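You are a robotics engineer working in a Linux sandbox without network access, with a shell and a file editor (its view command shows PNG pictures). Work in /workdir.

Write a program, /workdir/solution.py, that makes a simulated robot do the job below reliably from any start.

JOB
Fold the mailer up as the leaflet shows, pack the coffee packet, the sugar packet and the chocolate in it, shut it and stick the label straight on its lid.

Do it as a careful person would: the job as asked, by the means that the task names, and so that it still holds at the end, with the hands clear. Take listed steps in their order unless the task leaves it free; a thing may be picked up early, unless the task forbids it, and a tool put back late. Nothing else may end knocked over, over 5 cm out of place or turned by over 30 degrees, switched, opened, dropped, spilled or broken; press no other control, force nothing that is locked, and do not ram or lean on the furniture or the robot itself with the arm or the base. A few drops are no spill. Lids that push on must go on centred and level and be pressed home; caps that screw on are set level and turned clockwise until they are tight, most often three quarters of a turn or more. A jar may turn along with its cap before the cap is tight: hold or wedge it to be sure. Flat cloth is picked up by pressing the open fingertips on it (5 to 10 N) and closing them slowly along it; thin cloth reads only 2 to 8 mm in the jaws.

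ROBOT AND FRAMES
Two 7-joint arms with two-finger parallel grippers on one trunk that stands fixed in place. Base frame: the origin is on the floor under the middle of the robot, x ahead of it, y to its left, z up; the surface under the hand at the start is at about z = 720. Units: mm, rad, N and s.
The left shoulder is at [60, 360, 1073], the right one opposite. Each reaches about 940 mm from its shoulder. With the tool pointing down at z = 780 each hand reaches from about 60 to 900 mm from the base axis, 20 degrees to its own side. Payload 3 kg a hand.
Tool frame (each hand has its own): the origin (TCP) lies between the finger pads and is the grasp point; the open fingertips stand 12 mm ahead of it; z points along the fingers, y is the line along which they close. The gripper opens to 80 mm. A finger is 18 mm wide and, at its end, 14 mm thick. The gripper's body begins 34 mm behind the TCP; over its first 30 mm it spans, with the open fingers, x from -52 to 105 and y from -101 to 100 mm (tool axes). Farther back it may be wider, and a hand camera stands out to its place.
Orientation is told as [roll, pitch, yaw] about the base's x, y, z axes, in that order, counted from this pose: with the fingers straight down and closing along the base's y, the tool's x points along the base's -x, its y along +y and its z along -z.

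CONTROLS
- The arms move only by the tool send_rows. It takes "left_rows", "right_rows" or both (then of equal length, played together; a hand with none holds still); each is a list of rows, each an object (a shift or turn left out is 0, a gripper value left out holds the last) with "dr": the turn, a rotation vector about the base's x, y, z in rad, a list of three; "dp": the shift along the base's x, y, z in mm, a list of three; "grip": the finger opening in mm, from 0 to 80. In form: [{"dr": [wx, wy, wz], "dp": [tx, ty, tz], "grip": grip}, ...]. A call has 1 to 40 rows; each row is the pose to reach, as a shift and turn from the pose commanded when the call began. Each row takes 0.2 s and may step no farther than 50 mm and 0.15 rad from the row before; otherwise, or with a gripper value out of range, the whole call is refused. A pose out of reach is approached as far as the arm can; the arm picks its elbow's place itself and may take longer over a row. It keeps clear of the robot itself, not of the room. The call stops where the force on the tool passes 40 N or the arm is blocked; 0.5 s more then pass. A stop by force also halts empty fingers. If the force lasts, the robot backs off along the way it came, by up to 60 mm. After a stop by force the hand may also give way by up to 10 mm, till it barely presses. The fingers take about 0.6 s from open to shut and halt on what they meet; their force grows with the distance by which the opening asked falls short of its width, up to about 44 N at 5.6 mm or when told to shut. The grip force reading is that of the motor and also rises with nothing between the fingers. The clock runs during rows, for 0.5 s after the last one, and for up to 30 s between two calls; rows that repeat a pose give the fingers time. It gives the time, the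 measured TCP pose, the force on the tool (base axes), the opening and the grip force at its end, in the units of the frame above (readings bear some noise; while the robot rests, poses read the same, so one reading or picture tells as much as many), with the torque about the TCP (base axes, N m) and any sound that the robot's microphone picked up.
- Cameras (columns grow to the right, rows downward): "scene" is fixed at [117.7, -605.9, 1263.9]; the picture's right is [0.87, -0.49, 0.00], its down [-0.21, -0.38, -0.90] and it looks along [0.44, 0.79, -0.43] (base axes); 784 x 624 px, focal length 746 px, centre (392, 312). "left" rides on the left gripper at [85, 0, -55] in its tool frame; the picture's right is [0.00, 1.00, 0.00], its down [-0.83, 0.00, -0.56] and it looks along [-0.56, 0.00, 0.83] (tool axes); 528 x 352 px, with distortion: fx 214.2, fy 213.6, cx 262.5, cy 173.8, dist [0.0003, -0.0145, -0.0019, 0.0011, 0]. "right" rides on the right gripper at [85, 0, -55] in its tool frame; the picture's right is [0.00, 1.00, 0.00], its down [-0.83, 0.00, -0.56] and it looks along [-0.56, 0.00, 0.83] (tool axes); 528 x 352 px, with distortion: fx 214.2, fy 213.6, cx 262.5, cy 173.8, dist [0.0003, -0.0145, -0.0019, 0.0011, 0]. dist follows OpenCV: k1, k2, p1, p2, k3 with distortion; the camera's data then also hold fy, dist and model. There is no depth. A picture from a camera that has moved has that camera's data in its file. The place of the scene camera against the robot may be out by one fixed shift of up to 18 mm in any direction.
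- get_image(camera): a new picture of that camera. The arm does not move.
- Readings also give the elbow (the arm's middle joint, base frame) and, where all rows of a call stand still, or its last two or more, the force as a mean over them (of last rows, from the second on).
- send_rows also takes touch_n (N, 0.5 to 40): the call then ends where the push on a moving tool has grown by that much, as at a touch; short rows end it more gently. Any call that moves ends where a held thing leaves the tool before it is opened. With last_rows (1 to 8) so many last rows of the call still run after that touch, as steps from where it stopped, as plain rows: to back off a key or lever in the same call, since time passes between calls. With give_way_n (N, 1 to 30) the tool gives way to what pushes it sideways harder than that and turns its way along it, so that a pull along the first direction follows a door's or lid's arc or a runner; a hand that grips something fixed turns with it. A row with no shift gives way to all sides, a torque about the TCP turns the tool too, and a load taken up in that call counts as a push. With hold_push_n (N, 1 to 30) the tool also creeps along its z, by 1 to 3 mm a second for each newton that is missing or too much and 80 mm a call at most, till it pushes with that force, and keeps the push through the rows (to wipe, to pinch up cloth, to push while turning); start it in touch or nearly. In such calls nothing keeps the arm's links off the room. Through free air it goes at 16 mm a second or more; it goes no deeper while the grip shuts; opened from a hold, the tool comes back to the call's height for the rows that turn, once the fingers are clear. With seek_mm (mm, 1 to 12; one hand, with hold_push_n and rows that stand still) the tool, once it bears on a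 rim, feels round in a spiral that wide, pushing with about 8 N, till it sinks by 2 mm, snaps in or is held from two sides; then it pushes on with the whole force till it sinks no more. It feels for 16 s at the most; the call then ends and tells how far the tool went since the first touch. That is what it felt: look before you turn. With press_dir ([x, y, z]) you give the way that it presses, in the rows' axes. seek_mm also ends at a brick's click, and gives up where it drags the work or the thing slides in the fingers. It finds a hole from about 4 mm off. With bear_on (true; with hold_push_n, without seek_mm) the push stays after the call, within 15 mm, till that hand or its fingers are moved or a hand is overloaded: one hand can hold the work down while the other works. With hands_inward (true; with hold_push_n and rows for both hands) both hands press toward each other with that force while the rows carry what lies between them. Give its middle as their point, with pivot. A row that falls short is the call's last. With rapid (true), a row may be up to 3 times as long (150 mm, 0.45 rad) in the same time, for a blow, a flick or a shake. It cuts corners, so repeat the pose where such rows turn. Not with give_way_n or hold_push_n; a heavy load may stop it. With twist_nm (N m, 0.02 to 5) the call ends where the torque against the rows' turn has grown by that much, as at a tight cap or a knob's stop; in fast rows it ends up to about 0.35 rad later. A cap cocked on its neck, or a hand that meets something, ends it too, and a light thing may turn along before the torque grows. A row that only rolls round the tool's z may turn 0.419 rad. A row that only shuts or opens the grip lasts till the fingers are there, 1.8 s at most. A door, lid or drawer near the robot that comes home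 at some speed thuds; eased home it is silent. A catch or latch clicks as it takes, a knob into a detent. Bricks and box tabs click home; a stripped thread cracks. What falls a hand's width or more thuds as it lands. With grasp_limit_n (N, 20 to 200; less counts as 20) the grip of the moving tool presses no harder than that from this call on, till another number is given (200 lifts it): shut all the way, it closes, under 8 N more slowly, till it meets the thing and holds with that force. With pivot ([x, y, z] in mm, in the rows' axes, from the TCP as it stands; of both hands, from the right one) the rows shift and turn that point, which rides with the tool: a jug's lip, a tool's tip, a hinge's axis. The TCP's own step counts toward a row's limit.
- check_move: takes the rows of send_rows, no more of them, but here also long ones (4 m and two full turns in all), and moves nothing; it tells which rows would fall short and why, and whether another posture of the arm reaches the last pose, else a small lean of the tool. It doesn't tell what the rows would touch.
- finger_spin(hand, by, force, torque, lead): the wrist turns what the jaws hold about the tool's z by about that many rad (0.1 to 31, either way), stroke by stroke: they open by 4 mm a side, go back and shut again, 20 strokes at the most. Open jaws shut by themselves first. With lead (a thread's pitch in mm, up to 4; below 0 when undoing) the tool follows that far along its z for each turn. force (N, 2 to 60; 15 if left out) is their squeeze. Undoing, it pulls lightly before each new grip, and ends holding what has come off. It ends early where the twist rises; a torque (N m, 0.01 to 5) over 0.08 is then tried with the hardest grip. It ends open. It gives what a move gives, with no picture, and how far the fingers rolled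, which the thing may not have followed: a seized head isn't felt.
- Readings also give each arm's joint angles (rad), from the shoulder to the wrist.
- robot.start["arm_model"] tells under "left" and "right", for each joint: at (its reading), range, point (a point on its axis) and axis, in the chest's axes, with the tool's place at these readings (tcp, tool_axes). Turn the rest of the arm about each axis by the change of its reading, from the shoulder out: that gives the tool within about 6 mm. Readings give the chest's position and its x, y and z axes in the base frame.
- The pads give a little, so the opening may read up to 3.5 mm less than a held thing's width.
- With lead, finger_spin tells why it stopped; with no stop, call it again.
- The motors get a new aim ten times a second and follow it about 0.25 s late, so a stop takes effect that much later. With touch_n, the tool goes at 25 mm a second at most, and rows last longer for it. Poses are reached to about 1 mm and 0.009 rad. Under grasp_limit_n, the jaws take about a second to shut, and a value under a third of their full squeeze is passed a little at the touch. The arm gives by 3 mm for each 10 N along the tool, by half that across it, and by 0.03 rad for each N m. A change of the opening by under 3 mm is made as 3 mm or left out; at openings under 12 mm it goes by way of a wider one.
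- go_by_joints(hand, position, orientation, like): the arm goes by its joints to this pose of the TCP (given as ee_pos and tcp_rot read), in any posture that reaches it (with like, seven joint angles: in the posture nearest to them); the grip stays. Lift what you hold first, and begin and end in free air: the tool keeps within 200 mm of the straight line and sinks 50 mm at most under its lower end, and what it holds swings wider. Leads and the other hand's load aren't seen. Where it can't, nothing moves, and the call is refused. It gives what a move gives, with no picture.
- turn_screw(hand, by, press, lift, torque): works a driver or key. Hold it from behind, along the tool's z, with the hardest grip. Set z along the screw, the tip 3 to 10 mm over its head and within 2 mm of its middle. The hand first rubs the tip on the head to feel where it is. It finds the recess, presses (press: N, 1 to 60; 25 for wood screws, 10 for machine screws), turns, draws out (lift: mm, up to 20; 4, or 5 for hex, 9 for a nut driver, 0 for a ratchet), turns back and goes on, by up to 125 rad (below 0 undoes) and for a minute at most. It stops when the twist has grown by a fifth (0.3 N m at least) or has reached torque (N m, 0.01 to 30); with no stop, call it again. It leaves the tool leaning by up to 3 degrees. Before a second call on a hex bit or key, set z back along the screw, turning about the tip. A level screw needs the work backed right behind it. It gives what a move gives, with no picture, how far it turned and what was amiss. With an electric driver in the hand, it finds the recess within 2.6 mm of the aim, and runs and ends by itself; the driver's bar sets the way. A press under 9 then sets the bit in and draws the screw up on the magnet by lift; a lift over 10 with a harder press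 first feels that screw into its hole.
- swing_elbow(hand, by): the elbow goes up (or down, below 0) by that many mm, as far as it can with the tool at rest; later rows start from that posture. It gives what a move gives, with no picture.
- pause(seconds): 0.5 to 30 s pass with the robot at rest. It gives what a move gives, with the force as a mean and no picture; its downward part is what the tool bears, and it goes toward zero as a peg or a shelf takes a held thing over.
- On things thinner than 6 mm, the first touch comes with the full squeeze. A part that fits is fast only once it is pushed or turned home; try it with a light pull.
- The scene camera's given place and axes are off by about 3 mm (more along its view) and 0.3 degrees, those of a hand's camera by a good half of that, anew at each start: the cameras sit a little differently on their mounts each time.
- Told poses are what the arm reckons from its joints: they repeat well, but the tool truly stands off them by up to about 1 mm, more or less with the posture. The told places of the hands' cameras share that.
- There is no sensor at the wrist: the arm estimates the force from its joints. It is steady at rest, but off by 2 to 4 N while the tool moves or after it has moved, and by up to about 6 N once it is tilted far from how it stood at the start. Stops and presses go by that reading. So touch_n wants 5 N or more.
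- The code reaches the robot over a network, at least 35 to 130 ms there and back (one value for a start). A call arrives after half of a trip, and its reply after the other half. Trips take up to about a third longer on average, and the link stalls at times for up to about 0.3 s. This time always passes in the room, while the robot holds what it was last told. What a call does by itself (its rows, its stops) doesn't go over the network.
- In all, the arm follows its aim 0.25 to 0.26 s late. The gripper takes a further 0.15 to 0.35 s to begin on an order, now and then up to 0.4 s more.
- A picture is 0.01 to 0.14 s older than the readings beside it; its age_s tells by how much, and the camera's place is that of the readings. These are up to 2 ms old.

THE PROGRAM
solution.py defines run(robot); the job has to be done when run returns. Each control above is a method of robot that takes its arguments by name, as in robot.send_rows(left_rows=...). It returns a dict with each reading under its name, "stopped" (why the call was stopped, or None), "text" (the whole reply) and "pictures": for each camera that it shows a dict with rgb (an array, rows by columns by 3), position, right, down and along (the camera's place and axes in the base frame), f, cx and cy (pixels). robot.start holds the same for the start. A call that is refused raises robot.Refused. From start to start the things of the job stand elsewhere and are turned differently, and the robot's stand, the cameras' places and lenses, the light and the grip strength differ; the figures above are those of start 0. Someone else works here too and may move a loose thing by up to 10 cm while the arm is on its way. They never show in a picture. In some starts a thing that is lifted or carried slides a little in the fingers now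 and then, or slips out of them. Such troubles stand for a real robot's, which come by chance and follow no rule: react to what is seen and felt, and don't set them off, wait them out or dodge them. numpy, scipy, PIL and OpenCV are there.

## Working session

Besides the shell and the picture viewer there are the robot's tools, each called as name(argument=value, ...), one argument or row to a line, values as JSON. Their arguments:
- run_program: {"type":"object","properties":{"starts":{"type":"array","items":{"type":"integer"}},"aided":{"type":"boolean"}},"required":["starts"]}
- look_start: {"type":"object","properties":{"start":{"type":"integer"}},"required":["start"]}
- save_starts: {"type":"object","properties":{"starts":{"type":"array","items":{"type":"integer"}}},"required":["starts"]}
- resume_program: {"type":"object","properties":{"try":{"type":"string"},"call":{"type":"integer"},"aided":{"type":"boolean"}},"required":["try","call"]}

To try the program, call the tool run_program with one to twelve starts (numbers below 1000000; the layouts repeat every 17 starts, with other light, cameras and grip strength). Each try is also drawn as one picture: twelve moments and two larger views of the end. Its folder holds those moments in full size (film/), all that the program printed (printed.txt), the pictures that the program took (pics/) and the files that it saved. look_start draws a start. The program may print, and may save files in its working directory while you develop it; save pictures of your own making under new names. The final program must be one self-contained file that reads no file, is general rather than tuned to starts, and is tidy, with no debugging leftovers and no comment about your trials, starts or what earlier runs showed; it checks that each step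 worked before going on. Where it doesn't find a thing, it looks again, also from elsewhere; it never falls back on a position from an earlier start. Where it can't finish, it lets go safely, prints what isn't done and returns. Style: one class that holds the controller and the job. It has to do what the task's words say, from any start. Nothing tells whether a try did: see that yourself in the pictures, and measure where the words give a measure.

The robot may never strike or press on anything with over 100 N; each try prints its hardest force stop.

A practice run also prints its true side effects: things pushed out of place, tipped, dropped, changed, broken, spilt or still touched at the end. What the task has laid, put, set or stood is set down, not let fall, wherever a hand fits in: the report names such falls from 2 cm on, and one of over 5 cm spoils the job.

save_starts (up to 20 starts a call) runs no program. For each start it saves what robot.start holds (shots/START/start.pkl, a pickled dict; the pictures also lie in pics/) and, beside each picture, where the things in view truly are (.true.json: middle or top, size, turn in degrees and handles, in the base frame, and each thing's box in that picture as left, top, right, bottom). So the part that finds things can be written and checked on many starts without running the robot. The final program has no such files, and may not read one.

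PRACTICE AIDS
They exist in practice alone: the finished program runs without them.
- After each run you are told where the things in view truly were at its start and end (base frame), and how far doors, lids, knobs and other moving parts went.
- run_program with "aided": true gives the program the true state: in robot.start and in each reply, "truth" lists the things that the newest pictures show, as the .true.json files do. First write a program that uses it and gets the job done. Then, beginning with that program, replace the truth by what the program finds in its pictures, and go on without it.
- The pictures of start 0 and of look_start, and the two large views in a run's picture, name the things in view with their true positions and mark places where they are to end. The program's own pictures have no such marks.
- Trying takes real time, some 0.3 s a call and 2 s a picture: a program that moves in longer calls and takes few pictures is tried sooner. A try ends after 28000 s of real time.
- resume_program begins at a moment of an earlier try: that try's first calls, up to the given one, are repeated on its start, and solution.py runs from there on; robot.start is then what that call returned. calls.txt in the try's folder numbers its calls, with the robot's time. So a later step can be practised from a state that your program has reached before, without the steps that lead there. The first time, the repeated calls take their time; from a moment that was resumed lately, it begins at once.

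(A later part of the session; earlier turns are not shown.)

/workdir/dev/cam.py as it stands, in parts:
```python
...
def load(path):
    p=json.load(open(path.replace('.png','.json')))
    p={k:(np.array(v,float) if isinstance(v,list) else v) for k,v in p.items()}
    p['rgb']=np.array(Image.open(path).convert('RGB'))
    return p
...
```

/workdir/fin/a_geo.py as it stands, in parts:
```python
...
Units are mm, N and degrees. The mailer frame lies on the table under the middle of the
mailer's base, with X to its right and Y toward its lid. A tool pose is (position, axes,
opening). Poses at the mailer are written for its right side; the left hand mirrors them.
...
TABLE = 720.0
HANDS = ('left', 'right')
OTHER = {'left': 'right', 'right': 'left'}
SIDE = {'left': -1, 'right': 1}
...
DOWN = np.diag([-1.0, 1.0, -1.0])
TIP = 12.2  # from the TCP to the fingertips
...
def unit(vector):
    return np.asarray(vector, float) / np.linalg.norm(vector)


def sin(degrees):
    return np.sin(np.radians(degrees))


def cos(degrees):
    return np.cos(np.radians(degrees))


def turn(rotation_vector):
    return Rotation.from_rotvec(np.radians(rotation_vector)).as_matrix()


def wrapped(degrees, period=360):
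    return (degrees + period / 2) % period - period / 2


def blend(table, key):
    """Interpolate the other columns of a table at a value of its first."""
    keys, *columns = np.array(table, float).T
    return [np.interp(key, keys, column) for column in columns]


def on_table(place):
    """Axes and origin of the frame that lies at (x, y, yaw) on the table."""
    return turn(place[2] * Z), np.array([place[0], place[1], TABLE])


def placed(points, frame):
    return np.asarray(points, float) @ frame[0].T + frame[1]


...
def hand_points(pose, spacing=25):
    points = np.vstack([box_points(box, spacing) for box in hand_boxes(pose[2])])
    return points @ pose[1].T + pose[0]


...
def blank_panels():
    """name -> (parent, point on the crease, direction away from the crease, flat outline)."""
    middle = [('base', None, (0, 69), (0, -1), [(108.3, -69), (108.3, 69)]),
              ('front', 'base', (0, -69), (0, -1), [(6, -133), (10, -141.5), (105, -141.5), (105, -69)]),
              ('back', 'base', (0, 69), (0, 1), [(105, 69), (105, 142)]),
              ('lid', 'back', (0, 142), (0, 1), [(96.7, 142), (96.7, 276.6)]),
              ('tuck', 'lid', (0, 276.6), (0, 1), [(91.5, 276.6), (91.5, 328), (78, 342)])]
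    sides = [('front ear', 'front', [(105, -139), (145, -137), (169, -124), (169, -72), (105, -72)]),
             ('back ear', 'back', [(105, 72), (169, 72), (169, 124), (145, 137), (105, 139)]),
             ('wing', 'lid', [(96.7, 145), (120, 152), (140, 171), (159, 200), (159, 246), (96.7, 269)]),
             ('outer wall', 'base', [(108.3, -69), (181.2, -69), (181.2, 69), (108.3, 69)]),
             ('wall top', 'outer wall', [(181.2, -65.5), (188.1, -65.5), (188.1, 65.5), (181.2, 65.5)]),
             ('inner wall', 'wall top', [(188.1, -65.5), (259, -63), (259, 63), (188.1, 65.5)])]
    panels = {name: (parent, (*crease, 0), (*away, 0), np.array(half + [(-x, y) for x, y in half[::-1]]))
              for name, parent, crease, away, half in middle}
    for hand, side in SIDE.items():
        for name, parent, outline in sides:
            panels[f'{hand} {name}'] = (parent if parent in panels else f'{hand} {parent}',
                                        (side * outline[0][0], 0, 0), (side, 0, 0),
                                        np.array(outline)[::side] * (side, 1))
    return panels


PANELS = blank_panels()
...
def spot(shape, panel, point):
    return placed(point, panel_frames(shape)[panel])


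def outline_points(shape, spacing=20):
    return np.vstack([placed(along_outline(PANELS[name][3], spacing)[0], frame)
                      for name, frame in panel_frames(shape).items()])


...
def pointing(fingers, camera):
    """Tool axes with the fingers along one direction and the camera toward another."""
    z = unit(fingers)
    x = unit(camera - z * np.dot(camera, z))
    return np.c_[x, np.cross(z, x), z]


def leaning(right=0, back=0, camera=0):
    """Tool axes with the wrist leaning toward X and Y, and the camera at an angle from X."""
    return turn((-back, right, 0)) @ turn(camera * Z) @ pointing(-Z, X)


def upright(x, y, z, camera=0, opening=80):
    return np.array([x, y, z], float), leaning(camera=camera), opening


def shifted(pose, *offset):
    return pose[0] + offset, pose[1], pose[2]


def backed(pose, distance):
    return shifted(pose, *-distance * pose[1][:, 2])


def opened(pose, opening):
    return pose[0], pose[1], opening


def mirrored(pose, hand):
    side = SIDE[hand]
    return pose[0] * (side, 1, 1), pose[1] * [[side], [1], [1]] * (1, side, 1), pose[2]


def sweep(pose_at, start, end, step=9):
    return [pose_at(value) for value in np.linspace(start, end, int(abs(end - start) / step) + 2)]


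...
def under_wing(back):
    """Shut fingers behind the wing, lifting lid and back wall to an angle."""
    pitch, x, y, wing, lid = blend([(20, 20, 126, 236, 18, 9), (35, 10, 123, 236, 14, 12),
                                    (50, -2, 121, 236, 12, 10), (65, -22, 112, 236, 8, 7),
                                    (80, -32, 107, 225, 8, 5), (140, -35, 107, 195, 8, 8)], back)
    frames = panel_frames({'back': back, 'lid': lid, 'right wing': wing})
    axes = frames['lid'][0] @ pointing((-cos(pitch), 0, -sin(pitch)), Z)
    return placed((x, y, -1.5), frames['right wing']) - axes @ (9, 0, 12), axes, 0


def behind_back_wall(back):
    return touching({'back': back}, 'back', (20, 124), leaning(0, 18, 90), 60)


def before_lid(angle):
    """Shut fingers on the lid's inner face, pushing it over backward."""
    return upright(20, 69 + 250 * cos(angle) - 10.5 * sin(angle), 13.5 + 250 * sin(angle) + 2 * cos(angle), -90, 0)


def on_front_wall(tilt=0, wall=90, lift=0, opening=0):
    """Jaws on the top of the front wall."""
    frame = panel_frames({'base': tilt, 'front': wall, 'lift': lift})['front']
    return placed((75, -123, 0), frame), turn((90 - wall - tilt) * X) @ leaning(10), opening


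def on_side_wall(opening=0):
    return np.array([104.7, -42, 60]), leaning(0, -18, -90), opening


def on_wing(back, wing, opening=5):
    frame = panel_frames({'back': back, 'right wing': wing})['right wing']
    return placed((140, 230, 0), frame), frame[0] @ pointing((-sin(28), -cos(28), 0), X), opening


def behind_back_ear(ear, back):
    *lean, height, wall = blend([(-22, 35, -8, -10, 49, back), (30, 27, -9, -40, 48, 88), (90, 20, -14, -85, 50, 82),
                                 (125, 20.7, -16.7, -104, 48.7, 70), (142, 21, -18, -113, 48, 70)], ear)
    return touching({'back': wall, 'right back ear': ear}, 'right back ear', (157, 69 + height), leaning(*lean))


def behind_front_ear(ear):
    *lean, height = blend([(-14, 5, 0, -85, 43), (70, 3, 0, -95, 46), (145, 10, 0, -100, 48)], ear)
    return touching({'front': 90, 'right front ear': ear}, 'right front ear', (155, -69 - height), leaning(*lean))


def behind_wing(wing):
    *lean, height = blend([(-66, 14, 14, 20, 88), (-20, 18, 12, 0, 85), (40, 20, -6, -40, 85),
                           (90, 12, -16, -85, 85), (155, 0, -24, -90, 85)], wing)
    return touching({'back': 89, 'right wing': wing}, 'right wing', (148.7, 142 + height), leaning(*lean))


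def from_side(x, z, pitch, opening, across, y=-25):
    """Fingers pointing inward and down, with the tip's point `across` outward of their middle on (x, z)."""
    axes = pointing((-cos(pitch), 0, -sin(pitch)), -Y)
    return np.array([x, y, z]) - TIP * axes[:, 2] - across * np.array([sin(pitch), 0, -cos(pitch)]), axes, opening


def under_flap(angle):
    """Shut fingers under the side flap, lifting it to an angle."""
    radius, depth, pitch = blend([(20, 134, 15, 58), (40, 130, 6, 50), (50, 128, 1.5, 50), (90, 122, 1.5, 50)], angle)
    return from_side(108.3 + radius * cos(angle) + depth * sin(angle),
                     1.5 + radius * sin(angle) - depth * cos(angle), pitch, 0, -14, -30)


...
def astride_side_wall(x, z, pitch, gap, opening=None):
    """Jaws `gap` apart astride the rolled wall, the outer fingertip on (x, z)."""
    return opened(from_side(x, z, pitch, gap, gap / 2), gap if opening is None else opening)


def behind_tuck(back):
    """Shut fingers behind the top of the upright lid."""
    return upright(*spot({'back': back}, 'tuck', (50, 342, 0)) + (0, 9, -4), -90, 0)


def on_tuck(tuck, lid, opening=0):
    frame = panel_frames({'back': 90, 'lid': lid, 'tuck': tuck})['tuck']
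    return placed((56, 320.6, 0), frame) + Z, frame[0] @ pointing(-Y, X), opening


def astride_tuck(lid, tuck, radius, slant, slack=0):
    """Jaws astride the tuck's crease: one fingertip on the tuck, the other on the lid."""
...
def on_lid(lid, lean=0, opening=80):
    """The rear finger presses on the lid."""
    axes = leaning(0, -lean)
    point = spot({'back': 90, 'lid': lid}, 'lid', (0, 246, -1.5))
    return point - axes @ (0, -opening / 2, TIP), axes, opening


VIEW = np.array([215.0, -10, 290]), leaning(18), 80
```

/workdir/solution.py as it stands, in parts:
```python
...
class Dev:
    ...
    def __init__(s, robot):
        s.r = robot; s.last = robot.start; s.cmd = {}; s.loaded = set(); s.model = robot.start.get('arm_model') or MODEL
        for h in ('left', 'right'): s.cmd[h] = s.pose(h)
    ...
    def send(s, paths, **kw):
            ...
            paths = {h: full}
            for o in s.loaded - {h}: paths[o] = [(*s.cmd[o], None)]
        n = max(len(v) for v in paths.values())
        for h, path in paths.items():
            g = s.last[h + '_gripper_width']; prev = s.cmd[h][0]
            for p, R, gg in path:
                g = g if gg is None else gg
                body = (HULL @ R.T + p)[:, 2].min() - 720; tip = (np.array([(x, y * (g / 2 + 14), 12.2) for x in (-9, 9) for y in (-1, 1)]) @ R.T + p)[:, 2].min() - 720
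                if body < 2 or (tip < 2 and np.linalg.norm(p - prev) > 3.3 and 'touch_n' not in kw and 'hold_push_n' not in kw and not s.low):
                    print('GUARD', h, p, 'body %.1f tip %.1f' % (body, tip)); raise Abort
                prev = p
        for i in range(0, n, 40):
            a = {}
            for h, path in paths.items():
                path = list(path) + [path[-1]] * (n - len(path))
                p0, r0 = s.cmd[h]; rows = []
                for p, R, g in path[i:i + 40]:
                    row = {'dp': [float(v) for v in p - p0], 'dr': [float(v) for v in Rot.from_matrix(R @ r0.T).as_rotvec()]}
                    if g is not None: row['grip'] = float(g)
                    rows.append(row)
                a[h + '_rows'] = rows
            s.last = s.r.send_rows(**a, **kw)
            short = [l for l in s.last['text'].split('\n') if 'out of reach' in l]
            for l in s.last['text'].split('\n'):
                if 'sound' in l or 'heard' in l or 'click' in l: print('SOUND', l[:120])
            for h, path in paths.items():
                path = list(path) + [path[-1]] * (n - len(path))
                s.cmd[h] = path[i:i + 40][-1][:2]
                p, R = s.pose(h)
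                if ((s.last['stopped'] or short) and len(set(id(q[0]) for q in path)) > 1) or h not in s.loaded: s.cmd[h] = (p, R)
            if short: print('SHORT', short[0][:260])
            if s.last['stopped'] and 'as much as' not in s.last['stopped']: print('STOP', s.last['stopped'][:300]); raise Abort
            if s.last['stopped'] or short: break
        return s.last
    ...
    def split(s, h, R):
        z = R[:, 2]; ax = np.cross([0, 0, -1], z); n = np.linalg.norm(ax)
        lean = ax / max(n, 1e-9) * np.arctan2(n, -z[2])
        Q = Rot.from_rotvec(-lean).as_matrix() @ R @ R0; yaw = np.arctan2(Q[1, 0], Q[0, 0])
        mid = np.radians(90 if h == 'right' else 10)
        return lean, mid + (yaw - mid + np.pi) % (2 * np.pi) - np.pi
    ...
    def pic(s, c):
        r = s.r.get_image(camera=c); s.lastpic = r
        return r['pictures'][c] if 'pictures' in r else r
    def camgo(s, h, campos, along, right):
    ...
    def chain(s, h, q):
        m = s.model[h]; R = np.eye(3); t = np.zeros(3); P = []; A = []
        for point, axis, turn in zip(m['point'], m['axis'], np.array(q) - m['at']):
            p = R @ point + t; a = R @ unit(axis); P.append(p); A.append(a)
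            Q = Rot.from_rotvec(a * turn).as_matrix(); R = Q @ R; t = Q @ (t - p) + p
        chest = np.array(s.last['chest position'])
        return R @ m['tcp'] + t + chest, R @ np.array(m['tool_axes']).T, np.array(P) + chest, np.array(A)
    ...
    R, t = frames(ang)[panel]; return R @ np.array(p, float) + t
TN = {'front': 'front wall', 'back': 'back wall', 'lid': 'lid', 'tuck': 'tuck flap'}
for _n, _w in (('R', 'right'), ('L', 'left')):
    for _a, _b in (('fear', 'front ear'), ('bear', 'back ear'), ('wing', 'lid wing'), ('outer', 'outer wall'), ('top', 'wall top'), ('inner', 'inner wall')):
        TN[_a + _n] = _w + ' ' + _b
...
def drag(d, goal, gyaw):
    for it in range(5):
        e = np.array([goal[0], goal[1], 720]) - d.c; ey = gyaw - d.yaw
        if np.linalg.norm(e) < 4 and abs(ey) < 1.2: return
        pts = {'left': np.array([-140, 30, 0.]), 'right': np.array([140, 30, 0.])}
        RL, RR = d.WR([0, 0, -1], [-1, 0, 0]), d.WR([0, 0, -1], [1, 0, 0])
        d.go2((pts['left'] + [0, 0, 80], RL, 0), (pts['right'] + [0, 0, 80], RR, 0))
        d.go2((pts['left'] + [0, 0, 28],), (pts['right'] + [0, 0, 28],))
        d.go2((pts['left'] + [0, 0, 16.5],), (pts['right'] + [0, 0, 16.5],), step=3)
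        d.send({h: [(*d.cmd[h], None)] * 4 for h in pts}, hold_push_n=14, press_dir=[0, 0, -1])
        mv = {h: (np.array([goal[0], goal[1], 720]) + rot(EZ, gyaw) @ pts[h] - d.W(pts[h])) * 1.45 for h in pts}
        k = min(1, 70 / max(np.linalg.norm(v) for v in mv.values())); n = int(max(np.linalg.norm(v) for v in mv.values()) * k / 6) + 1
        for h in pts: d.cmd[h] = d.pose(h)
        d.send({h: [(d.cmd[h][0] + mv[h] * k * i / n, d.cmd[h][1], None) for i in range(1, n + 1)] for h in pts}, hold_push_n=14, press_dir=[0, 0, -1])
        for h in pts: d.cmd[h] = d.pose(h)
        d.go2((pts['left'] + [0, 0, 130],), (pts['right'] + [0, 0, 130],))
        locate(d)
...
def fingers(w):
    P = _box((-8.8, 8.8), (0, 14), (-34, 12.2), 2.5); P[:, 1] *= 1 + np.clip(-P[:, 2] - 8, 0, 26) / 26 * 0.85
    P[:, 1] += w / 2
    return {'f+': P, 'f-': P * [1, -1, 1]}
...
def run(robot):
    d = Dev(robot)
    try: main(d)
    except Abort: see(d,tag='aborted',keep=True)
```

```bash
cd /workdir; for r in 058 059 064 065; do echo == $r; cut -c1-230 runs/${r}_start7/printed.txt | grep -v '^bear\|^CLR' | head -32; done
```

```text
== 058
 t163 [441.9 -33.6 720.1] [  0.4   0.2 -90.4] front=90 back=69 bearR=-10
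wing t169 [442.  -33.8 720.1] [  0.4   0.3 -90.6] front=89 back~69 lid=-2 bearR=-4 bearL=-4 wingL=4
wing t172 [442.1 -33.9 720.1] [  0.4   0.2 -90.7] front=90 back=42 lid=-2 bearR~-4 bearL=-4 wingL=5
wing t181 [442.  -33.6 720.1] [  0.4   0.2 -90.5] front=89 back=52 lid~-2 bearR=-5 bearL=-5 wingL=5
aborted t181 [442.  -33.6 720.1] [  0.4   0.2 -90.5] front=89 back=52 lid~-2 bearR=-5 bearL=-5 wingL=5
== 059
 t163 [441.9 -33.6 720.1] [  0.4   0.2 -90.4] front=90 back=69 bearR=-10
  repose left -0.66 0.51 0.92 2.00 0.18 1.04 -1.35 -> -0.65 0.51 0.91 2.00 0.18 1.05 -1.35 
wing t172 [441.9 -33.6 720.1] [  0.4   0.2 -90.4] front=90 back=84 bearR=-10 bearL=-9 wingL=6
wing t176 [444.2 -34.9 720.1] [  0.4   0.2 -91.5] front=89 back=87 bearR=-10 bearL=-9 wingL=-95
[-2.5  3.1  0.1]
wing t191 [443.1 -33.9 720.1] [  0.4   0.2 -90.8] front=89 back=85 bearR=-10 bearL~-9 wingL=-51
  repose left -0.94 0.43 1.18 2.47 0.66 0.31 -1.86 -> -0.94 0.44 1.19 2.48 0.64 0.30 -1.84 
50 t201 [442.  -33.  720.3] [  0.    0.2 -90. ] front=89 back=94 bearR=-10 bearL=40 wingL=-51
100 t203 [442.2 -33.4 720.1] [  0.3   0.2 -90.4] front=89 back=91 bearR~-10 bearL=107 wingL=-51
145 t206 [442.2 -33.5 719.9] [  0.3   0.2 -90.4] front=89 back=79 bearR=-10 bearL=153 wingL=-51
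front t228 [443.  -34.  720.1] [  0.3   0.2 -90.6] front=89 back=74 bearR=-10 fearL=143 bearL=91 wingL~-51
ears t244 [443.  -33.6 719.7] [  0.3  -0.  -90.5] front=89 back=74 bearR=-10 fearL=85 bearL=91 wingL~-51
  repose left -1.46 0.38 1.83 2.83 -0.55 0.40 -0.70 -> -1.44 0.40 1.80 2.82 -0.59 0.41 -0.67 
swapped t260 [444.8 -33.5 720.1] [  0.3  -0.2 -90.4] front=89 back=75 bearR=-10 fearL=85 bearL=91 wingL~-51
  repose right -0.97 0.42 1.09 2.16 0.17 0.98 -1.48 -> -0.95 0.41 1.08 2.16 0.18 0.98 -1.49 
wing t270 [444.8 -33.5 720.1] [  0.3  -0.2 -90.4] front=89 back=86 bearR=-10 fearL=85 bearL=91 wingL~-51
wing t273 [447.1 -33.1 720.4] [  0.   -0.4 -89.3] front=89 back=85 bearR=-10 wingR=-97 fearL=85 bearL=91 wingL=-51
[ 4.3  0.8 -2.1]
wing t289 [445.9 -33.4 719.9] [  0.4  -0.2 -90.2] front=89 back=84 bearR=-10 wingR=-50 fearL=85 bearL=91 wingL=-51
  repose right -1.14 0.41 1.23 2.50 0.62 0.40 -1.94 -> -1.15 0.42 1.23 2.50 0.60 0.39 -1.93 
50 t299 [445.8 -33.6 720.5] [  0.    0.  -90.4] front=89 back=92 bearR=46 wingR=-50 fearL=85 bearL=91 wingL~-51
100 t301 [445.8 -33.5 720.3] [ -0.   -0.2 -90.4] front=89 back=88 bearR=102 wingR=-50 fearL=85 bearL=91 wingL~-51
145 t303 [446.  -33.  719.7] [  0.3   0.  -90. ] front=89 back=80 bearR=152 wingR=-50 fearL=85 bearL=91 wingL~-51
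front t327 [445.8 -33.  720.1] [  0.3  -0.2 -90.2] front=89 back=75 fearR=142 bearR=90 wingR=-50 fearL=85 bearL=91 wingL~-51
ears t342 [445.8 -33.  719.9] [  0.3  -0.2 -90.2] front=89 back=75 fearR=85 bearR=90 wingR=-50 fearL=85 bearL=91 wingL~-51
tilted t344 [455.3 -32.  754.9] [-29.9   0.  -90. ] front=90 back=73 fearR=84 bearR=90 wingR~-50 fearL=85 bearL=91 wingL~-51
under t352 [449.  -30.6 720.1] [  0.3  -0.2 -88.9] front=89 back=72 fearR=84 bearR=90 wingR=-50 outerR=10 topR=6 innerR=5 fearL=85 bearL=91 wingL~-51
restored t378 [448.8 -30.8 720.1] [  0.3  -0.2 -89.1] front=89 back=91 fearR=86 bearR=90 wingR=-50 outerR=46 topR~6 innerR~5 fearL=85 bearL=91 wingL~-51
  repose right 0.82 -0.44 -1.05 2.76 0.39 0.78 -0.48 -> 0.80 -0.43 -1.02 2.76 0.42 0.78 -0.50 
up t389 [448.8 -31.  720.3] [  0.3   0.  -89.2] front=89 back=91 fearR=89 bearR=90 wingR=-50 outerR=83 topR=8 innerR=4 fearL=85 bearL=91 wingL~-51
roll t395 [448.2 -31.  719.9] [  0.3  -0.2 -89.2] front=89 back=91 fearR=90 bearR=90 wingR=-50 outerR=90 topR=93 innerR=14 fearL=85 bearL=91 wingL~-51
    [ 0.2 -1.5  0.7] [-4.   1.2 16.9] 54.0
== 064
 t402 [449.8 -30.6 720.3] [  0.3   0.  -88.7] front=89 back=87 fearR=90 bearR=90 wingR=-52 outerR=90 topR=71 innerR=109 fearL=85 bearL=91
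34 w 9.4 [90.3, 71.0, 109.1] [9.6 2.2 8.1] [-7. 26.] [104.8  48.3]
32 w 9.4 [90.3, 71.2, 108.9] [10.3 -0.3 15. ] [-6.8 25.7] [104.8  48.2]
30 w 9.4 [90.3, 74.2, 106.0] [10.4 -0.9 20.4] [-6.8 25.3] [104.7  47.9]
SOUND heard: click, click
28 w 9.6 [90.3, 79.8, 100.4] [10.3 -0.3 23. ] [-6.7 25. ] [104.8  47.1] heard: click, click
26 w 9.6 [90.3, 79.8, 100.4] [10.7  1.2 25.5] [-6.6 24.6] [104.8  45.3]
24 w 9.6 [90.3, 79.8, 100.4] [10.1 -0.7 25.2] [-6.7 24.8] [104.5  43.2]
22 w 9.6 [90.3, 80.8, 99.5] [11.1 -1.8 29.4] [-6.6 24.7] [104.6  42.7]
STOP stopped in row 3 (right hand): the force on the tool passed its limit at 59 N (the readings are from after the stop); the commanded pose is now the measured one
aborted t412 [449.  -31.6 720.5] [  0.    0.  -89.5] front=89 back=88 fearR=90 bearR=90 wingR=-52 outerR=90 topR=92 innerR=88 fearL=85 bearL=91
== 065
 t365 [449.2 -30.6 720.1] [  0.3  -0.2 -88.7] front=89 back=72 fearR=86 bearR=89 outerR=46 topR=7 innerR=3 fearL=85 bearL=91
restored t376 [449.2 -30.8 720.1] [  0.3  -0.2 -88.7] front=89 back=88 fearR=86 bearR=89 outerR=46 topR~7 innerR~3 fearL=85 bearL=91 wingR=-52
  repose right 0.83 -0.44 -1.06 2.75 0.39 0.78 -0.49 -> 0.82 -0.42 -1.04 2.75 0.42 0.79 -0.52 
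up t387 [449.  -31.2 720.3] [  0.3   0.  -89. ] front=89 back=88 fearR=89 bearR=89 outerR=83 topR=8 innerR=4 fearL=85 bearL=91 wingR=-52
roll w 43.4 [90.3, 99.7, 39.1] [-2.9 -2.   1.9] [-3.4 18.6] [89.5 48.4]
shut w 15.6 [90.4, 71.1, 102.1] [9.8 1.3 0.8] [-4.7 19.7] [102.1  47.6]
90 w 9.4 [90.3, 73.6, 106.5] [6.7 1.9 0.2] [-5.6 19.1] [104.7  47.8]
SOUND heard: click, click
28 w 9.4 [90.3, 80.1, 100.2] [ 4.2 -1.2 21.8] [-5.  16.4] [104.8  46.8]
relief w 9.4 [90.2, 80.1, 100.2] [3.1 3.3 2.1] [-5.2 17. ] [104.9  46.8]
open w 49.4 [89.7, 80.1, 99.2] [ 1.2  0.4 -0.2] [-3.9 16.4] [104.5  46.5]
wall t410 [449.  -31.  720.3] [  0.3  -0.  -89.4] front=89 back=88 fearR=90 bearR=90 outerR=90 topR=80 innerR=99 fearL=85 bearL=91 wingR=-52
  repose right -1.80 0.41 1.98 2.90 -0.50 0.42 -0.90 -> -1.78 0.42 1.95 2.89 -0.55 0.42 -0.88 
swapped t432 [449.2 -30.6 720.1] [  0.4   0.2 -89.3] front=90 back=88 fearR=90 bearR=90 outerR=90 topR=80 innerR=99 fearL=85 bearL=90 wingR=-52
tilted t434 [457.5 -29.6 755.1] [-30.    0.2 -89.5] front=90 back=88 fearR=90 bearR~90 outerR=90 topR=80 innerR=99 fearL=85 bearL=90 wingR=-52
under t443 [451.2 -30.8 719.9] [  0.3   0.2 -90.2] front=90 back=88 fearR~90 bearR~90 outerR=90 topR=80 innerR=99 fearL=85 bearL=90 outerL=10 innerL=5 wingR=-52 topL=6
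up t446 [451.8 -31.4 720.3] [  0.3   0.  -90.4] front=90 back=88 fearR~90 bearR=90 outerR=90 topR=80 innerR=99 fearL=89 bearL=90 outerL=81 innerL=8 wingR~-52 topL=12 wingL=-51
roll w 41.8 [90.0, 99.0, 41.5] [-0.2  2.1  1.2] [ 2.6 14.7] [-89.5  47.9]
shut w 19.4 [90.3, 80.8, 86.5] [-3.9  1.1  2.5] [ 0.2 14.5] [-100.7   47.8]
90 w 9.1 [90.3, 70.2, 109.8] [-9.5  0.6  4.7] [ 1.9 13.6] [-104.5   48.4]
SOUND heard: click, click
26 w 9.6 [90.3, 79.9, 100.3] [-4.8 -4.8 25.6] [ 3.2 13.9] [-104.3   47. ]
relief w 9.6 [90.0, 80.1, 100.2] [0.8 1.8 0.8] [ 3.2 14.6] [-104.6   47. ]
open w 49.4 [89.7, 80.1, 99.3] [0.5 1.5 0.9] [ 2.6 14.6] [-104.6   47.1]
wall t470 [450.2 -30.8 720.3] [  0.3  -0.  -89.6] front=90 back=89 fearR~90 bearR=90 outerR=90 topR=80 innerR=99 fearL=90 bearL=90 outerL=90 innerL=99 wingR~-52 topL=80 wingL=-51
```

```bash
cd /workdir; for r in 070 071 072 073; do echo == $r; awk '/^def main/,/^def run/' runs/${r}_start7/solution.py | cut -c1-330; cut -c1-200 runs/${r}_start7/printed.txt | tail -14; done
```

```text
== 070
def main(d):
    see(d); grab(d,'right'); wing(d,'left'); grab(d,'left'); letgo(d,'right'); wing(d,'right'); letgo(d,'left'); tuckfold(d)
def run(robot):
 t556 [450.3 -30.9 719.5] [  0.    0.  -89.7] front=90 wingR=-52 outerR=90 topR=80 fearL=90 wingL=-51 outerL=90 topL=80 innerL=99
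  repose refused right -2.25 0.41 2.37 2.96 -1.13 0.35 1.18 -> -2.07 0.49 2.18 2.95 -1.25 0.45 1.25 it found no way there; nothing moved
30 t577 [449.  -30.  720.5] [  0.    0.  -89.4] front=90 lid=4 wingR=-52 outerR=90 topR=80 fearL~90 wingL=19 outerL=90 topL=80 innerL=99 back=91 fearR=90 bearR=90 innerR=100 bearL=90
100 t580 [448.7 -30.3 720.5] [  0.    0.5 -89.3] front=90 lid=6 wingR~-52 outerR=90 topR=80 fearL~90 wingL=106 outerL=90 topL=80 innerL=99 back~91 fearR=90 bearR=90 innerR=100 bearL~90
peak t582 [453.8 -32.  720.5] [  0.    0.  -91.9] front=90 wingR~-52 outerR=90 topR=80 fearL~90 wingL=144 outerL~90 topL=80 innerL=99 back~91 fearR=90 bearR~90 innerR=100 bearL~90
wing t598 [449.8 -29.6 720.5] [  0.    0.  -89.7] front=90 wingR=-52 outerR=90 topR=80 fearL~90 wingL=85 outerL~90 topL=80 innerL~99 back=89 fearR=90 bearR=90 innerR=100 bearL~90
30 t622 [448.8 -29.4 720.1] [ -0.3   0.2 -89.6] front=90 wingR=18 outerR=90 topR=80 fearL=90 wingL=85 outerL=90 topL=81 innerL=100 back=91 fearR~90 bearR=90 innerR=99 bearL=90
100 t625 [448.  -29.1 720.4] [ -0.1  -0.4 -90. ] front=90 lid=5 wingR=100 outerR~90 topR=80 fearL=90 wingL=85 outerL=90 topL=81 innerL=100 back~91 fearR~90 bearR~90 innerR=99 bearL=90
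peak t627 [450.  -28.6 720.5] [  0.    0.  -88.9] front=90 wingR=148 outerR~90 topR=80 fearL=90 wingL~85 outerL=90 topL=81 innerL=100 back~91 fearR~90 bearR~90 innerR~99 bearL=90
wing t642 [449.1 -29.1 719.5] [  0.    0.  -89.3] front=90 wingR=88 outerR~90 topR~80 fearL=90 wingL=85 outerL=90 topL=81 innerL=100 back=90 fearR~90 bearR~90 innerR~99 bearL=90
60 t662 [463.  -28.6 719.5] [  0.    0.  -89.5] front~90 lid=6 wingR=88 outerR~90 topR=80 fearL=90 wingL=85 outerL=90 topL=81 innerL=99 back=90 fearR~90 bearR~90 innerR~99 bearL~90 tuck=32
STOP stopped in row 3 (right hand): the held thing left the tool; the commanded pose is now the measured one
aborted t665 [487.   -8.6 719.5] [  0.    0.  -89.5] front=90 lid=23 wingR=87 outerR~90 topR=81 fearL=90 wingL=85 outerL~90 topL=81 innerL=98 back=91 fearR~90 bearR~90 innerR~99 bearL~90 tuck=20
== 071
def main(d):
    see(d); d.loaded.add('left'); tuckfold(d); letgo(d,'left'); see(d); close(d)
def run(robot):
20 t686 [450.  -29.6 719.5] [  0.    0.  -89.5] front=90 back=91 lid=18 wingR=87 topR=80 fearL~90 bearL~90 wingL=84 outerL~90 topL=81 innerL=99 tuck=115 bearR~90 outerR~90 innerR=99
    [0.5 0.6 2.7]
35 t688 [450.  -29.6 719.5] [  0.    0.  -89.5] front=90 back=91 lid=32 wingR=87 topR=80 fearL~90 bearL~90 wingL=87 outerL~90 topL=81 innerL=99 tuck=114 bearR~90 outerR~90 innerR=99
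    [ 0.3 -0.3  3.9]
50 t690 [449.  -29.6 719.5] [  0.    0.  -89.5] front=90 back=91 lid=48 wingR=88 topR=80 fearL~90 bearL~90 wingL=88 outerL~90 topL=81 innerL=99 tuck=116 bearR~90 outerR~90 innerR=99
    [ 0.6 -2.9  3.7]
68 t693 [451.  -29.4 719.5] [  0.    0.  -89.5] front=90 back=91 lid=66 wingR=89 topR=80 fearL=90 bearL~90 wingL=89 outerL~90 topL=81 innerL~99 tuck=113 bearR~90 outerR~90 innerR=99 fearR=90
    [ 1.6 -3.4  3.1]
88 t696 [440.  -29.  719.5] [  0.   0. -89.] front=89 back=91 lid=88 wingR=89 topR=80 fearL=90 bearL~90 wingL=89 outerL=90 topL=81 innerL=99 tuck=92 bearR~90 outerR=90 innerR=99 fearR=90
    [-0.7 -0.8  0.5]
home t698 [440.  -29.  719.5] [  0.   0. -89.] front=89 back=91 lid=91 wingR=89 topR=80 fearL=90 bearL~90 wingL=89 outerL=90 topL=81 innerL=99 tuck=89 bearR~90 outerR=90 innerR~99 fearR~90
    [ 1.  -1.9  1. ]
free t710 [440.  -29.  719.5] [  0.   0. -89.] front=89 back=91 lid=91 wingR=89 topR=80 fearL=90 bearL~90 wingL=89 outerL=90 topL=81 innerL=99 tuck=89 bearR~90 outerR=90 innerR=99 fearR=90
later t727 [440.  -29.  719.5] [  0.   0. -89.] front=89 back=91 lid=91 wingR=89 topR=80 fearL=90 bearL~90 wingL=89 outerL=90 topL=81 innerL=99 tuck=89 bearR~90 outerR=90 innerR=99 fearR=90
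== 072
def main(d):
    T=see(d); h='right'; print([k for k in T if 'mailer' not in k]); print(T.get('label'))
    L=np.array([667,-465,795.])
    d.go(h,[450,-250,950],axes([0,0,-1],[-1,0,0]),80)
    d.camgo(h,L+[-40,0,190],[0.2,0,-1],[0,1,0]); d.pic(h); print([t for t in d.lastpic['truth'] if 'label' in t['name']])
    d.camgo(h,L+[-150,0,110],[1,0,-.5],[0,1,0]); d.pic(h)
    d.go(h,[480,-465,900]); d.go(h,[480,-400,900],axes([0.1,0,-1],[-1,0,0]))
    d.camgo(h,L+[-210,0,30],[1,0,-.35],[0,1,0]); d.pic(h)
    d.go(h,d.cmd[h][0]+[0,0,150]); 
    d.camgo(h,[640,-110,950],[1,0,-.6],[0,1,0]); d.pic(h)
def run(robot):
 t726 [439.  -28.2 719.5] [  0.    0.  -87.9] front=89 back=91 lid=91 tuck=89 fearR=90 wingR=89 outerR=90 topR=80 innerR=99 fearL=90 wingL=89 outerL=90 topL=81 innerL=99
['label', 'order board']
{'name': 'label', 'centre': [667.0, -465.0, 795.0], 'size': [76.0, 114.0, 0.0], 'yaw': -89.0, 'tilt': 0, 'foot_top_z': [794.0, 796.0]}
[{'name': 'label', 'centre': [667.0, -465.0, 795.0], 'size': [76.0, 114.0, 0.0], 'yaw': -89.0, 'tilt': 0, 'foot_top_z': [794.0, 796.0]}, {'name': 'label feeder', 'centre': [693.0, -465.0, 757.0], 'siz
== 073
def main(d):
    T=see(d); h='right'; t=T['label']; L=np.array(t['centre'],float); a=np.radians(t['yaw']+90); f=np.array([np.cos(a),np.sin(a),0])
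    def snap(tag):
        T=d.truth(('scene',h),False); t=T.get('label'); print(tag,d.pose(h)[0]-L,d.last[h+'_gripper_width'],np.array(d.last[h+'_contact_force']),t and (np.array(t['centre'])-L,t['yaw'],t['tilt'],t['foot_top_z'],t['size']))
    R=labelR(f,38); p=L-f*(57-9)+[0,0,2]
    d.go(h,[450,-250,950],axes([0,0,-1],[0,-1,0]),80); d.go(h,p-60*f+[0,0,90],R,36); d.repose(h,120)
    d.go(h,p-40*f+[0,0,8]); d.go(h,p,step=10); snap('at'); d.send({h:[(p,R,0)]*4}); snap('shut')
    for o in ((0,10),(2,25),(10,50),(25,80),(25,120)):
        d.go(h,p+f*o[0]+[0,0,o[1]],step=5); snap(o)
    d.go(h,p+[-60,100,170],labelR(f,38)); snap('38'); d.go(h,d.cmd[h][0],labelR(f,80)); snap('80')
def run(robot):
 t726 [439.  -28.2 719.5] [  0.    0.  -87.9] front=89 back=91 lid=91 tuck=89 fearR=90 wingR=89 outerR=90 topR=80 innerR=99 fearL=90 wingL=89 outerL=90 topL=81 innerL=99
at [-47.6  -1.5   1.8] 36.0 [-1.  -0.7  0.3] (array([0., 0., 0.]), -89.0, 0, [794.0, 796.0], [76.0, 114.0, 0.0])
shut [-49.6  -1.1   5.8] 11.0 [-2.  -1.2  9.9] (array([0., 0., 2.]), -89.0, 0, [795.0, 800.0], [76.0, 114.0, 0.0])
(0, 10) [-48.5  -0.9  15.1] 3.8 [-3.7 -2.8 17.5] (array([1., 0., 8.]), -89.0, 0, [795.0, 812.0], [76.0, 114.0, 0.0])
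(2, 25) [-45.3  -0.4  20.8] 0.2 [-0.9 -1.8  0.5] (array([ 4.,  1., 12.]), -89.0, 0, [795.0, 819.0], [76.0, 114.0, 0.0])
(10, 50) [-37.5  -0.8  52.1] 0.2 [ 0.6 -0.8 -0.9] (array([ 8.,  0., 28.]), -89.0, 29, [795.0, 851.0], [76.0, 114.0, 0.0])
(25, 80) [-22.8  -0.7  81.5] 0.2 [ 0.3 -0.4 -0.8] (array([12.,  0., 44.]), -89.0, 49, [797.0, 880.0], [76.0, 114.0, 0.0])
(25, 120) [-23.5  -0.1 121.8] 0.2 [ 0.3 -0.8  0.2] (array([11.,  1., 84.]), -89.0, 49, [838.0, 920.0], [76.0, 114.0, 0.0])
38 [-108.    98.6  171.3] 0.2 [-0.1 -0.3  0.5] (array([-73., 100., 134.]), -89.0, 50, [887.0, 970.0], [76.0, 114.0, 0.0])
80 [-107.8   99.7  172.4] 0.2 [-0.5 -1.3  0.5] (array([-100.,  100.,  121.]), -88.0, 82, [859.0, 972.0], [76.0, 114.0, 0.0])
```

```bash
cd /workdir/fin && cat > c_ctl.py <<'EOF'


# ---------------------------------------------------------------- arm motion

def lean_and_yaw(axes, hand):
    """Split tool axes into a lean from upright and a yaw within the reach of that wrist."""
    pivot = np.cross(-Z, axes[:, 2])
    size = np.linalg.norm(pivot)
    lean = pivot / max(size, 1e-9) * np.degrees(np.arctan2(size, -axes[2, 2]))
    level = turn(-lean) @ axes @ DOWN
    middle = 90 if hand == 'right' else 10
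    return np.array([*lean, middle + wrapped(np.degrees(np.arctan2(level[1, 0], level[0, 0])) - middle)])


def rows_between(hand, start, end, step):
    """Poses from one base-frame pose to the next, each within a row's reach of the last."""
    first, last = lean_and_yaw(start[1], hand), lean_and_yaw(end[1], hand)
    count = max(1, int(np.ceil(np.linalg.norm(end[0] - start[0]) / step)))
    while True:
        shares = np.linspace(0, 1, count + 1)[:, None]
        angles = np.radians(first + (last - first) * shares)
        turns = Rotation.from_rotvec(angles[:, :3]) * Rotation.from_rotvec(angles[:, 3:] * Z)
        if (turns[1:] * turns[:-1].inv()).magnitude().max() <= 0.147:
            positions = start[0] + (end[0] - start[0]) * shares
            return [(p, axes, end[2]) for p, axes in zip(positions, turns.as_matrix() @ DOWN)][1:]
        count += 1


def arm_chain(model, joints):
    """Tool position and axes, and each joint's point and axis, from the chest."""
    axes, origin, points, directions = np.eye(3), np.zeros(3), [], []
    for point, axis, angle in zip(model['point'], model['axis'], joints - np.array(model['at'])):
        points.append(axes @ point + origin)
        directions.append(axes @ unit(axis))
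        step = Rotation.from_rotvec(directions[-1] * angle).as_matrix()
        axes, origin = step @ axes, step @ (origin - points[-1]) + points[-1]
    return axes @ model['tcp'] + origin, axes @ np.transpose(model['tool_axes']), np.array(points), np.array(directions)


def posture(model, hand, position, axes, elbow_out=110):
    """Joint angles for a tool pose (from the chest) with the elbow up and a little outward."""
    low, high = np.transpose(model['range'])
    found = []
    for wrist in (-2.5, -0.8, 1.0):
        joints = np.array([0.2, 0.1, 0.2, 2.4, 0, 0.8, wrist])
        for _ in range(60):
            tcp, tool, points, directions = arm_chain(model, joints)
            outward = -SIDE[hand] * unit(np.cross(Z, position - 200 * axes[:, 2] - points[0]))
            error = np.r_[(position - tcp) / 300, Rotation.from_matrix(axes @ tool.T).as_rotvec(),
                          (elbow_out - (points[3] - points[0]) @ outward) / 300]
            jacobian = np.r_[np.cross(directions, tcp - points).T / 300, directions.T,
                             [np.cross(directions, points[3] - points) @ outward / 300 * (np.arange(7) < 3)]]
            step = jacobian.T @ np.linalg.solve(jacobian @ jacobian.T + 1e-3 * np.eye(7), error)
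            joints = np.clip(joints + step * min(1, 0.3 / (np.abs(step).max() + 1e-9)), low + 0.05, high - 0.05)
        strain = 0.3 * abs(joints[4]) + max(0, -joints[5]) + 0.05 * abs(joints[6] + 0.8)
        found.append((20 * np.linalg.norm(error) + strain, joints.tolist()))
    return min(found)[1]


def clearance(points, place, obstacles):
    """Least distance from points of the mailer frame at a place to blocks that stand on the table."""
    points = placed(points, on_table(place))
    gaps = []
    for where, size in obstacles:
        axes, origin = on_table(where)
        beyond = np.abs((points - origin) @ axes) - np.multiply(size, (0.5, 0.5, 1))
        gaps.append(np.min(np.linalg.norm(np.maximum(beyond, 0), axis=1) + np.minimum(beyond.max(1), 0)))
    return min(gaps)


def low_points(shape, **poses):
    """What a mailer of this shape and the hands in these poses take up near the table."""
    points = np.vstack([outline_points(shape)] + [hand_points(mirrored(pose, hand), 35)
                                                  for hand in poses for pose in poses[hand]])
    return points[points[:, 2] < 110]
EOF
cat > d_job.py <<'EOF'


class MailerJob:
    """The robot's controller and the steps of the job."""

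    def __init__(self, robot):
        self.robot = robot
        self.state = robot.start
        self.arms = robot.start.get('arm_model')
        self.aim = {hand: self.pose(hand) for hand in HANDS}
        self.loaded = set()  # hands that hold or press the mailer
        self.place = None  # the mailer's x, y and yaw
        self.shape = {}  # the angles of its creases
        self.edge = None  # x of the table's front edge
        self.obstacles = []

    # ------------------------------------------------------------ controller

    def pose(self, hand):
        axes = Rotation.from_euler('xyz', self.state[f'{hand}_tcp_rot']).as_matrix() @ DOWN
        return np.array(self.state[f'{hand}_ee_pos'], float), axes, self.width(hand)

    def width(self, hand):
        return self.state[f'{hand}_gripper_width']

    def support(self, hand):
        return self.state[f'{hand}_contact_force'][2]

    def in_base(self, hand, pose, place=None):
        frame = on_table(self.place if place is None else place)
        position, axes, opening = mirrored(pose, hand)
        return placed(position, frame), frame[0] @ axes, opening

    def at_mailer(self, hand):
        """A hand's pose in the mailer frame, as if it were the right hand."""
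        axes, origin = on_table(self.place)
        position, tool, _ = self.pose(hand)
        return mirrored(((position - origin) @ axes, axes.T @ tool, None), hand)

    def row(self, hand, pose):
        position, axes, _ = self.aim[hand]
        row = {'dp': (pose[0] - position).tolist(), 'dr': Rotation.from_matrix(pose[1] @ axes.T).as_rotvec().tolist()}
        return row if pose[2] is None else {**row, 'grip': float(pose[2])}

    def send(self, paths, **options):
        """Play lists of base-frame poses, one a row. A loaded hand keeps its aim, and so its push."""
        moving = list(paths)
        paths = {**{hand: [opened(self.aim[hand], None)] for hand in self.loaded}, **paths}
        count = max(map(len, paths.values()))
        for first in range(0, count, 40):
            part = {hand: (path + path[-1:] * count)[first:min(count, first + 40)] for hand, path in paths.items()}
            rows = {f'{hand}_rows': [self.row(hand, pose) for pose in part[hand]] for hand in part}
            self.state = self.robot.send_rows(**rows, **options)
            stopped = self.state['stopped']
            for hand in part:
                keeps_aim = hand in self.loaded and not (stopped and hand in moving)
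                self.aim[hand] = part[hand][-1] if keeps_aim else self.pose(hand)
            if stopped and 'as much as' in stopped:
                return
            if stopped:
                raise RuntimeError(stopped)
            if 'out of reach' in self.state['text'] and any(
                    np.linalg.norm(self.pose(hand)[0] - part[hand][-1][0]) > 15 for hand in moving):
                raise RuntimeError('a pose is out of reach')

    def rows_through(self, hand, poses, step):
        rows = [self.aim[hand]]
        for pose in poses:
            rows += rows_between(hand, rows[-1], pose, step)
        return rows[1:]

    def travel(self, hand, *poses, step=45, **options):
        """Go through poses of the base frame, by at most `step` mm a row."""
        self.send({hand: self.rows_through(hand, poses, step)}, **options)

    def move(self, hand, *poses, **options):
        """Go through poses of the mailer frame."""
        self.travel(hand, *[self.in_base(hand, pose) for pose in poses], **options)

    def move_both(self, *poses, step=45):
        self.send({hand: self.rows_through(hand, [self.in_base(hand, pose) for pose in poses], step) for hand in HANDS})

    def grip(self, hand, opening, **options):
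        self.travel(hand, *[opened(self.aim[hand], opening)] * 3, **options)

    def wait(self, seconds):
        self.send({hand: [opened(self.aim[hand], None)] * int(5 * seconds) for hand in HANDS})

    def tidy_arm(self, hand):
        """Bring the arm into a posture with room in every joint, the tool staying where it is."""
        position, axes, _ = self.aim[hand]
        like = posture(self.arms[hand], hand, position - self.state['chest position'], axes)
        try:
            self.state = self.robot.go_by_joints(hand=hand, position=position.tolist(), like=like,
                                                 orientation=Rotation.from_matrix(axes @ DOWN).as_euler('xyz').tolist())
        except self.robot.Refused:
            return
        self.aim[hand] = self.pose(hand)

    def approach(self, hand, far, near, pose, **options):
        """Reach a pose by way of two others, the last stretch slowly."""
        self.move(hand, far)
        self.tidy_arm(hand)
        self.move(hand, near)
        self.move(hand, pose, step=15, **options)

    def bear(self, hand, force):
        """Push a hand down until it presses that much harder, and leave it loaded."""
        wanted = self.support(hand) + force
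        self.loaded.add(hand)
        for _ in range(5):
            missing = wanted - self.support(hand)
            if missing < 3:
                break
            self.travel(hand, opened(shifted(self.aim[hand], 0, 0, -min(5, missing / 3)), None), step=2)

    def press(self, hand, x, y, axes):
        """Hold the flat card down with the open fingertips."""
        pose = np.array([x, y, 10.0]), axes, 80
        self.move(hand, shifted(pose, 0, 0, 80), shifted(pose, 0, 0, 16))
        self.move(hand, pose, step=2, touch_n=8)
        self.bear(hand, 10)

    def release(self, hand, *way):
        """Open a loaded hand, lift it and go on through poses of the mailer frame."""
        self.grip(hand, max(50, self.width(hand)))
        self.travel(hand, opened(shifted(self.aim[hand], 0, 0, 65), None))
        self.loaded.discard(hand)
        self.aim[hand] = self.pose(hand)
        self.move(hand, *way, VIEW)

    # ------------------------------------------------------------ moving the mailer

    def best_place(self, points, xs, yaws, home):
        """Where these points have room, as near to a home place as may be."""
        places = [np.array([x, y, yaw]) for x in xs for y in range(-160, 161, 10) for yaw in yaws]
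        costs = [np.abs(place - home) @ (0.1, 0.04, 0.5) for place in places]
        best, best_score = None, -np.inf
        for k in np.argsort(costs):
            if 25 - costs[k] < best_score:
                break
            score = min(25, clearance(points, places[k], self.obstacles)) - costs[k]
            if score > best_score:
                best, best_score = places[k], score
        return best

    def drag_to_edge(self):
        """Slide the flat blank under both hands until its front wall overhangs the table."""
        points = low_points({}, left=[shifted(under_wing(20), 60, 0, 10)] + sweep(under_wing, 20, 60),
                            right=[upright(238, 10, 14)])
        goal = self.best_place(points, [self.edge + 91.5], [-90], (self.edge + 91.5, self.place[1], -90))
        for _ in range(9):
            if np.all(np.abs(goal - self.place) < (3, 8, 1.5)):
                return
            self.move_both(upright(140, 30, 110, 0, 0), upright(140, 30, 28, 0, 0))
            self.move_both(upright(140, 30, 16.5, 0, 0), step=3)
            push = {'hold_push_n': 14, 'press_dir': [0, 0, -1]}
            self.send({hand: [self.aim[hand]] * 4 for hand in HANDS}, **push)
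            way = {hand: 1.45 * (self.in_base(hand, upright(140, 30, 0), goal)[0] - self.in_base(hand, upright(140, 30, 0))[0])
                   for hand in HANDS}
            length = max(map(np.linalg.norm, way.values()))
            shares = np.linspace(0, min(1, 100 / length), int(min(100, length) / 6) + 2)[1:]
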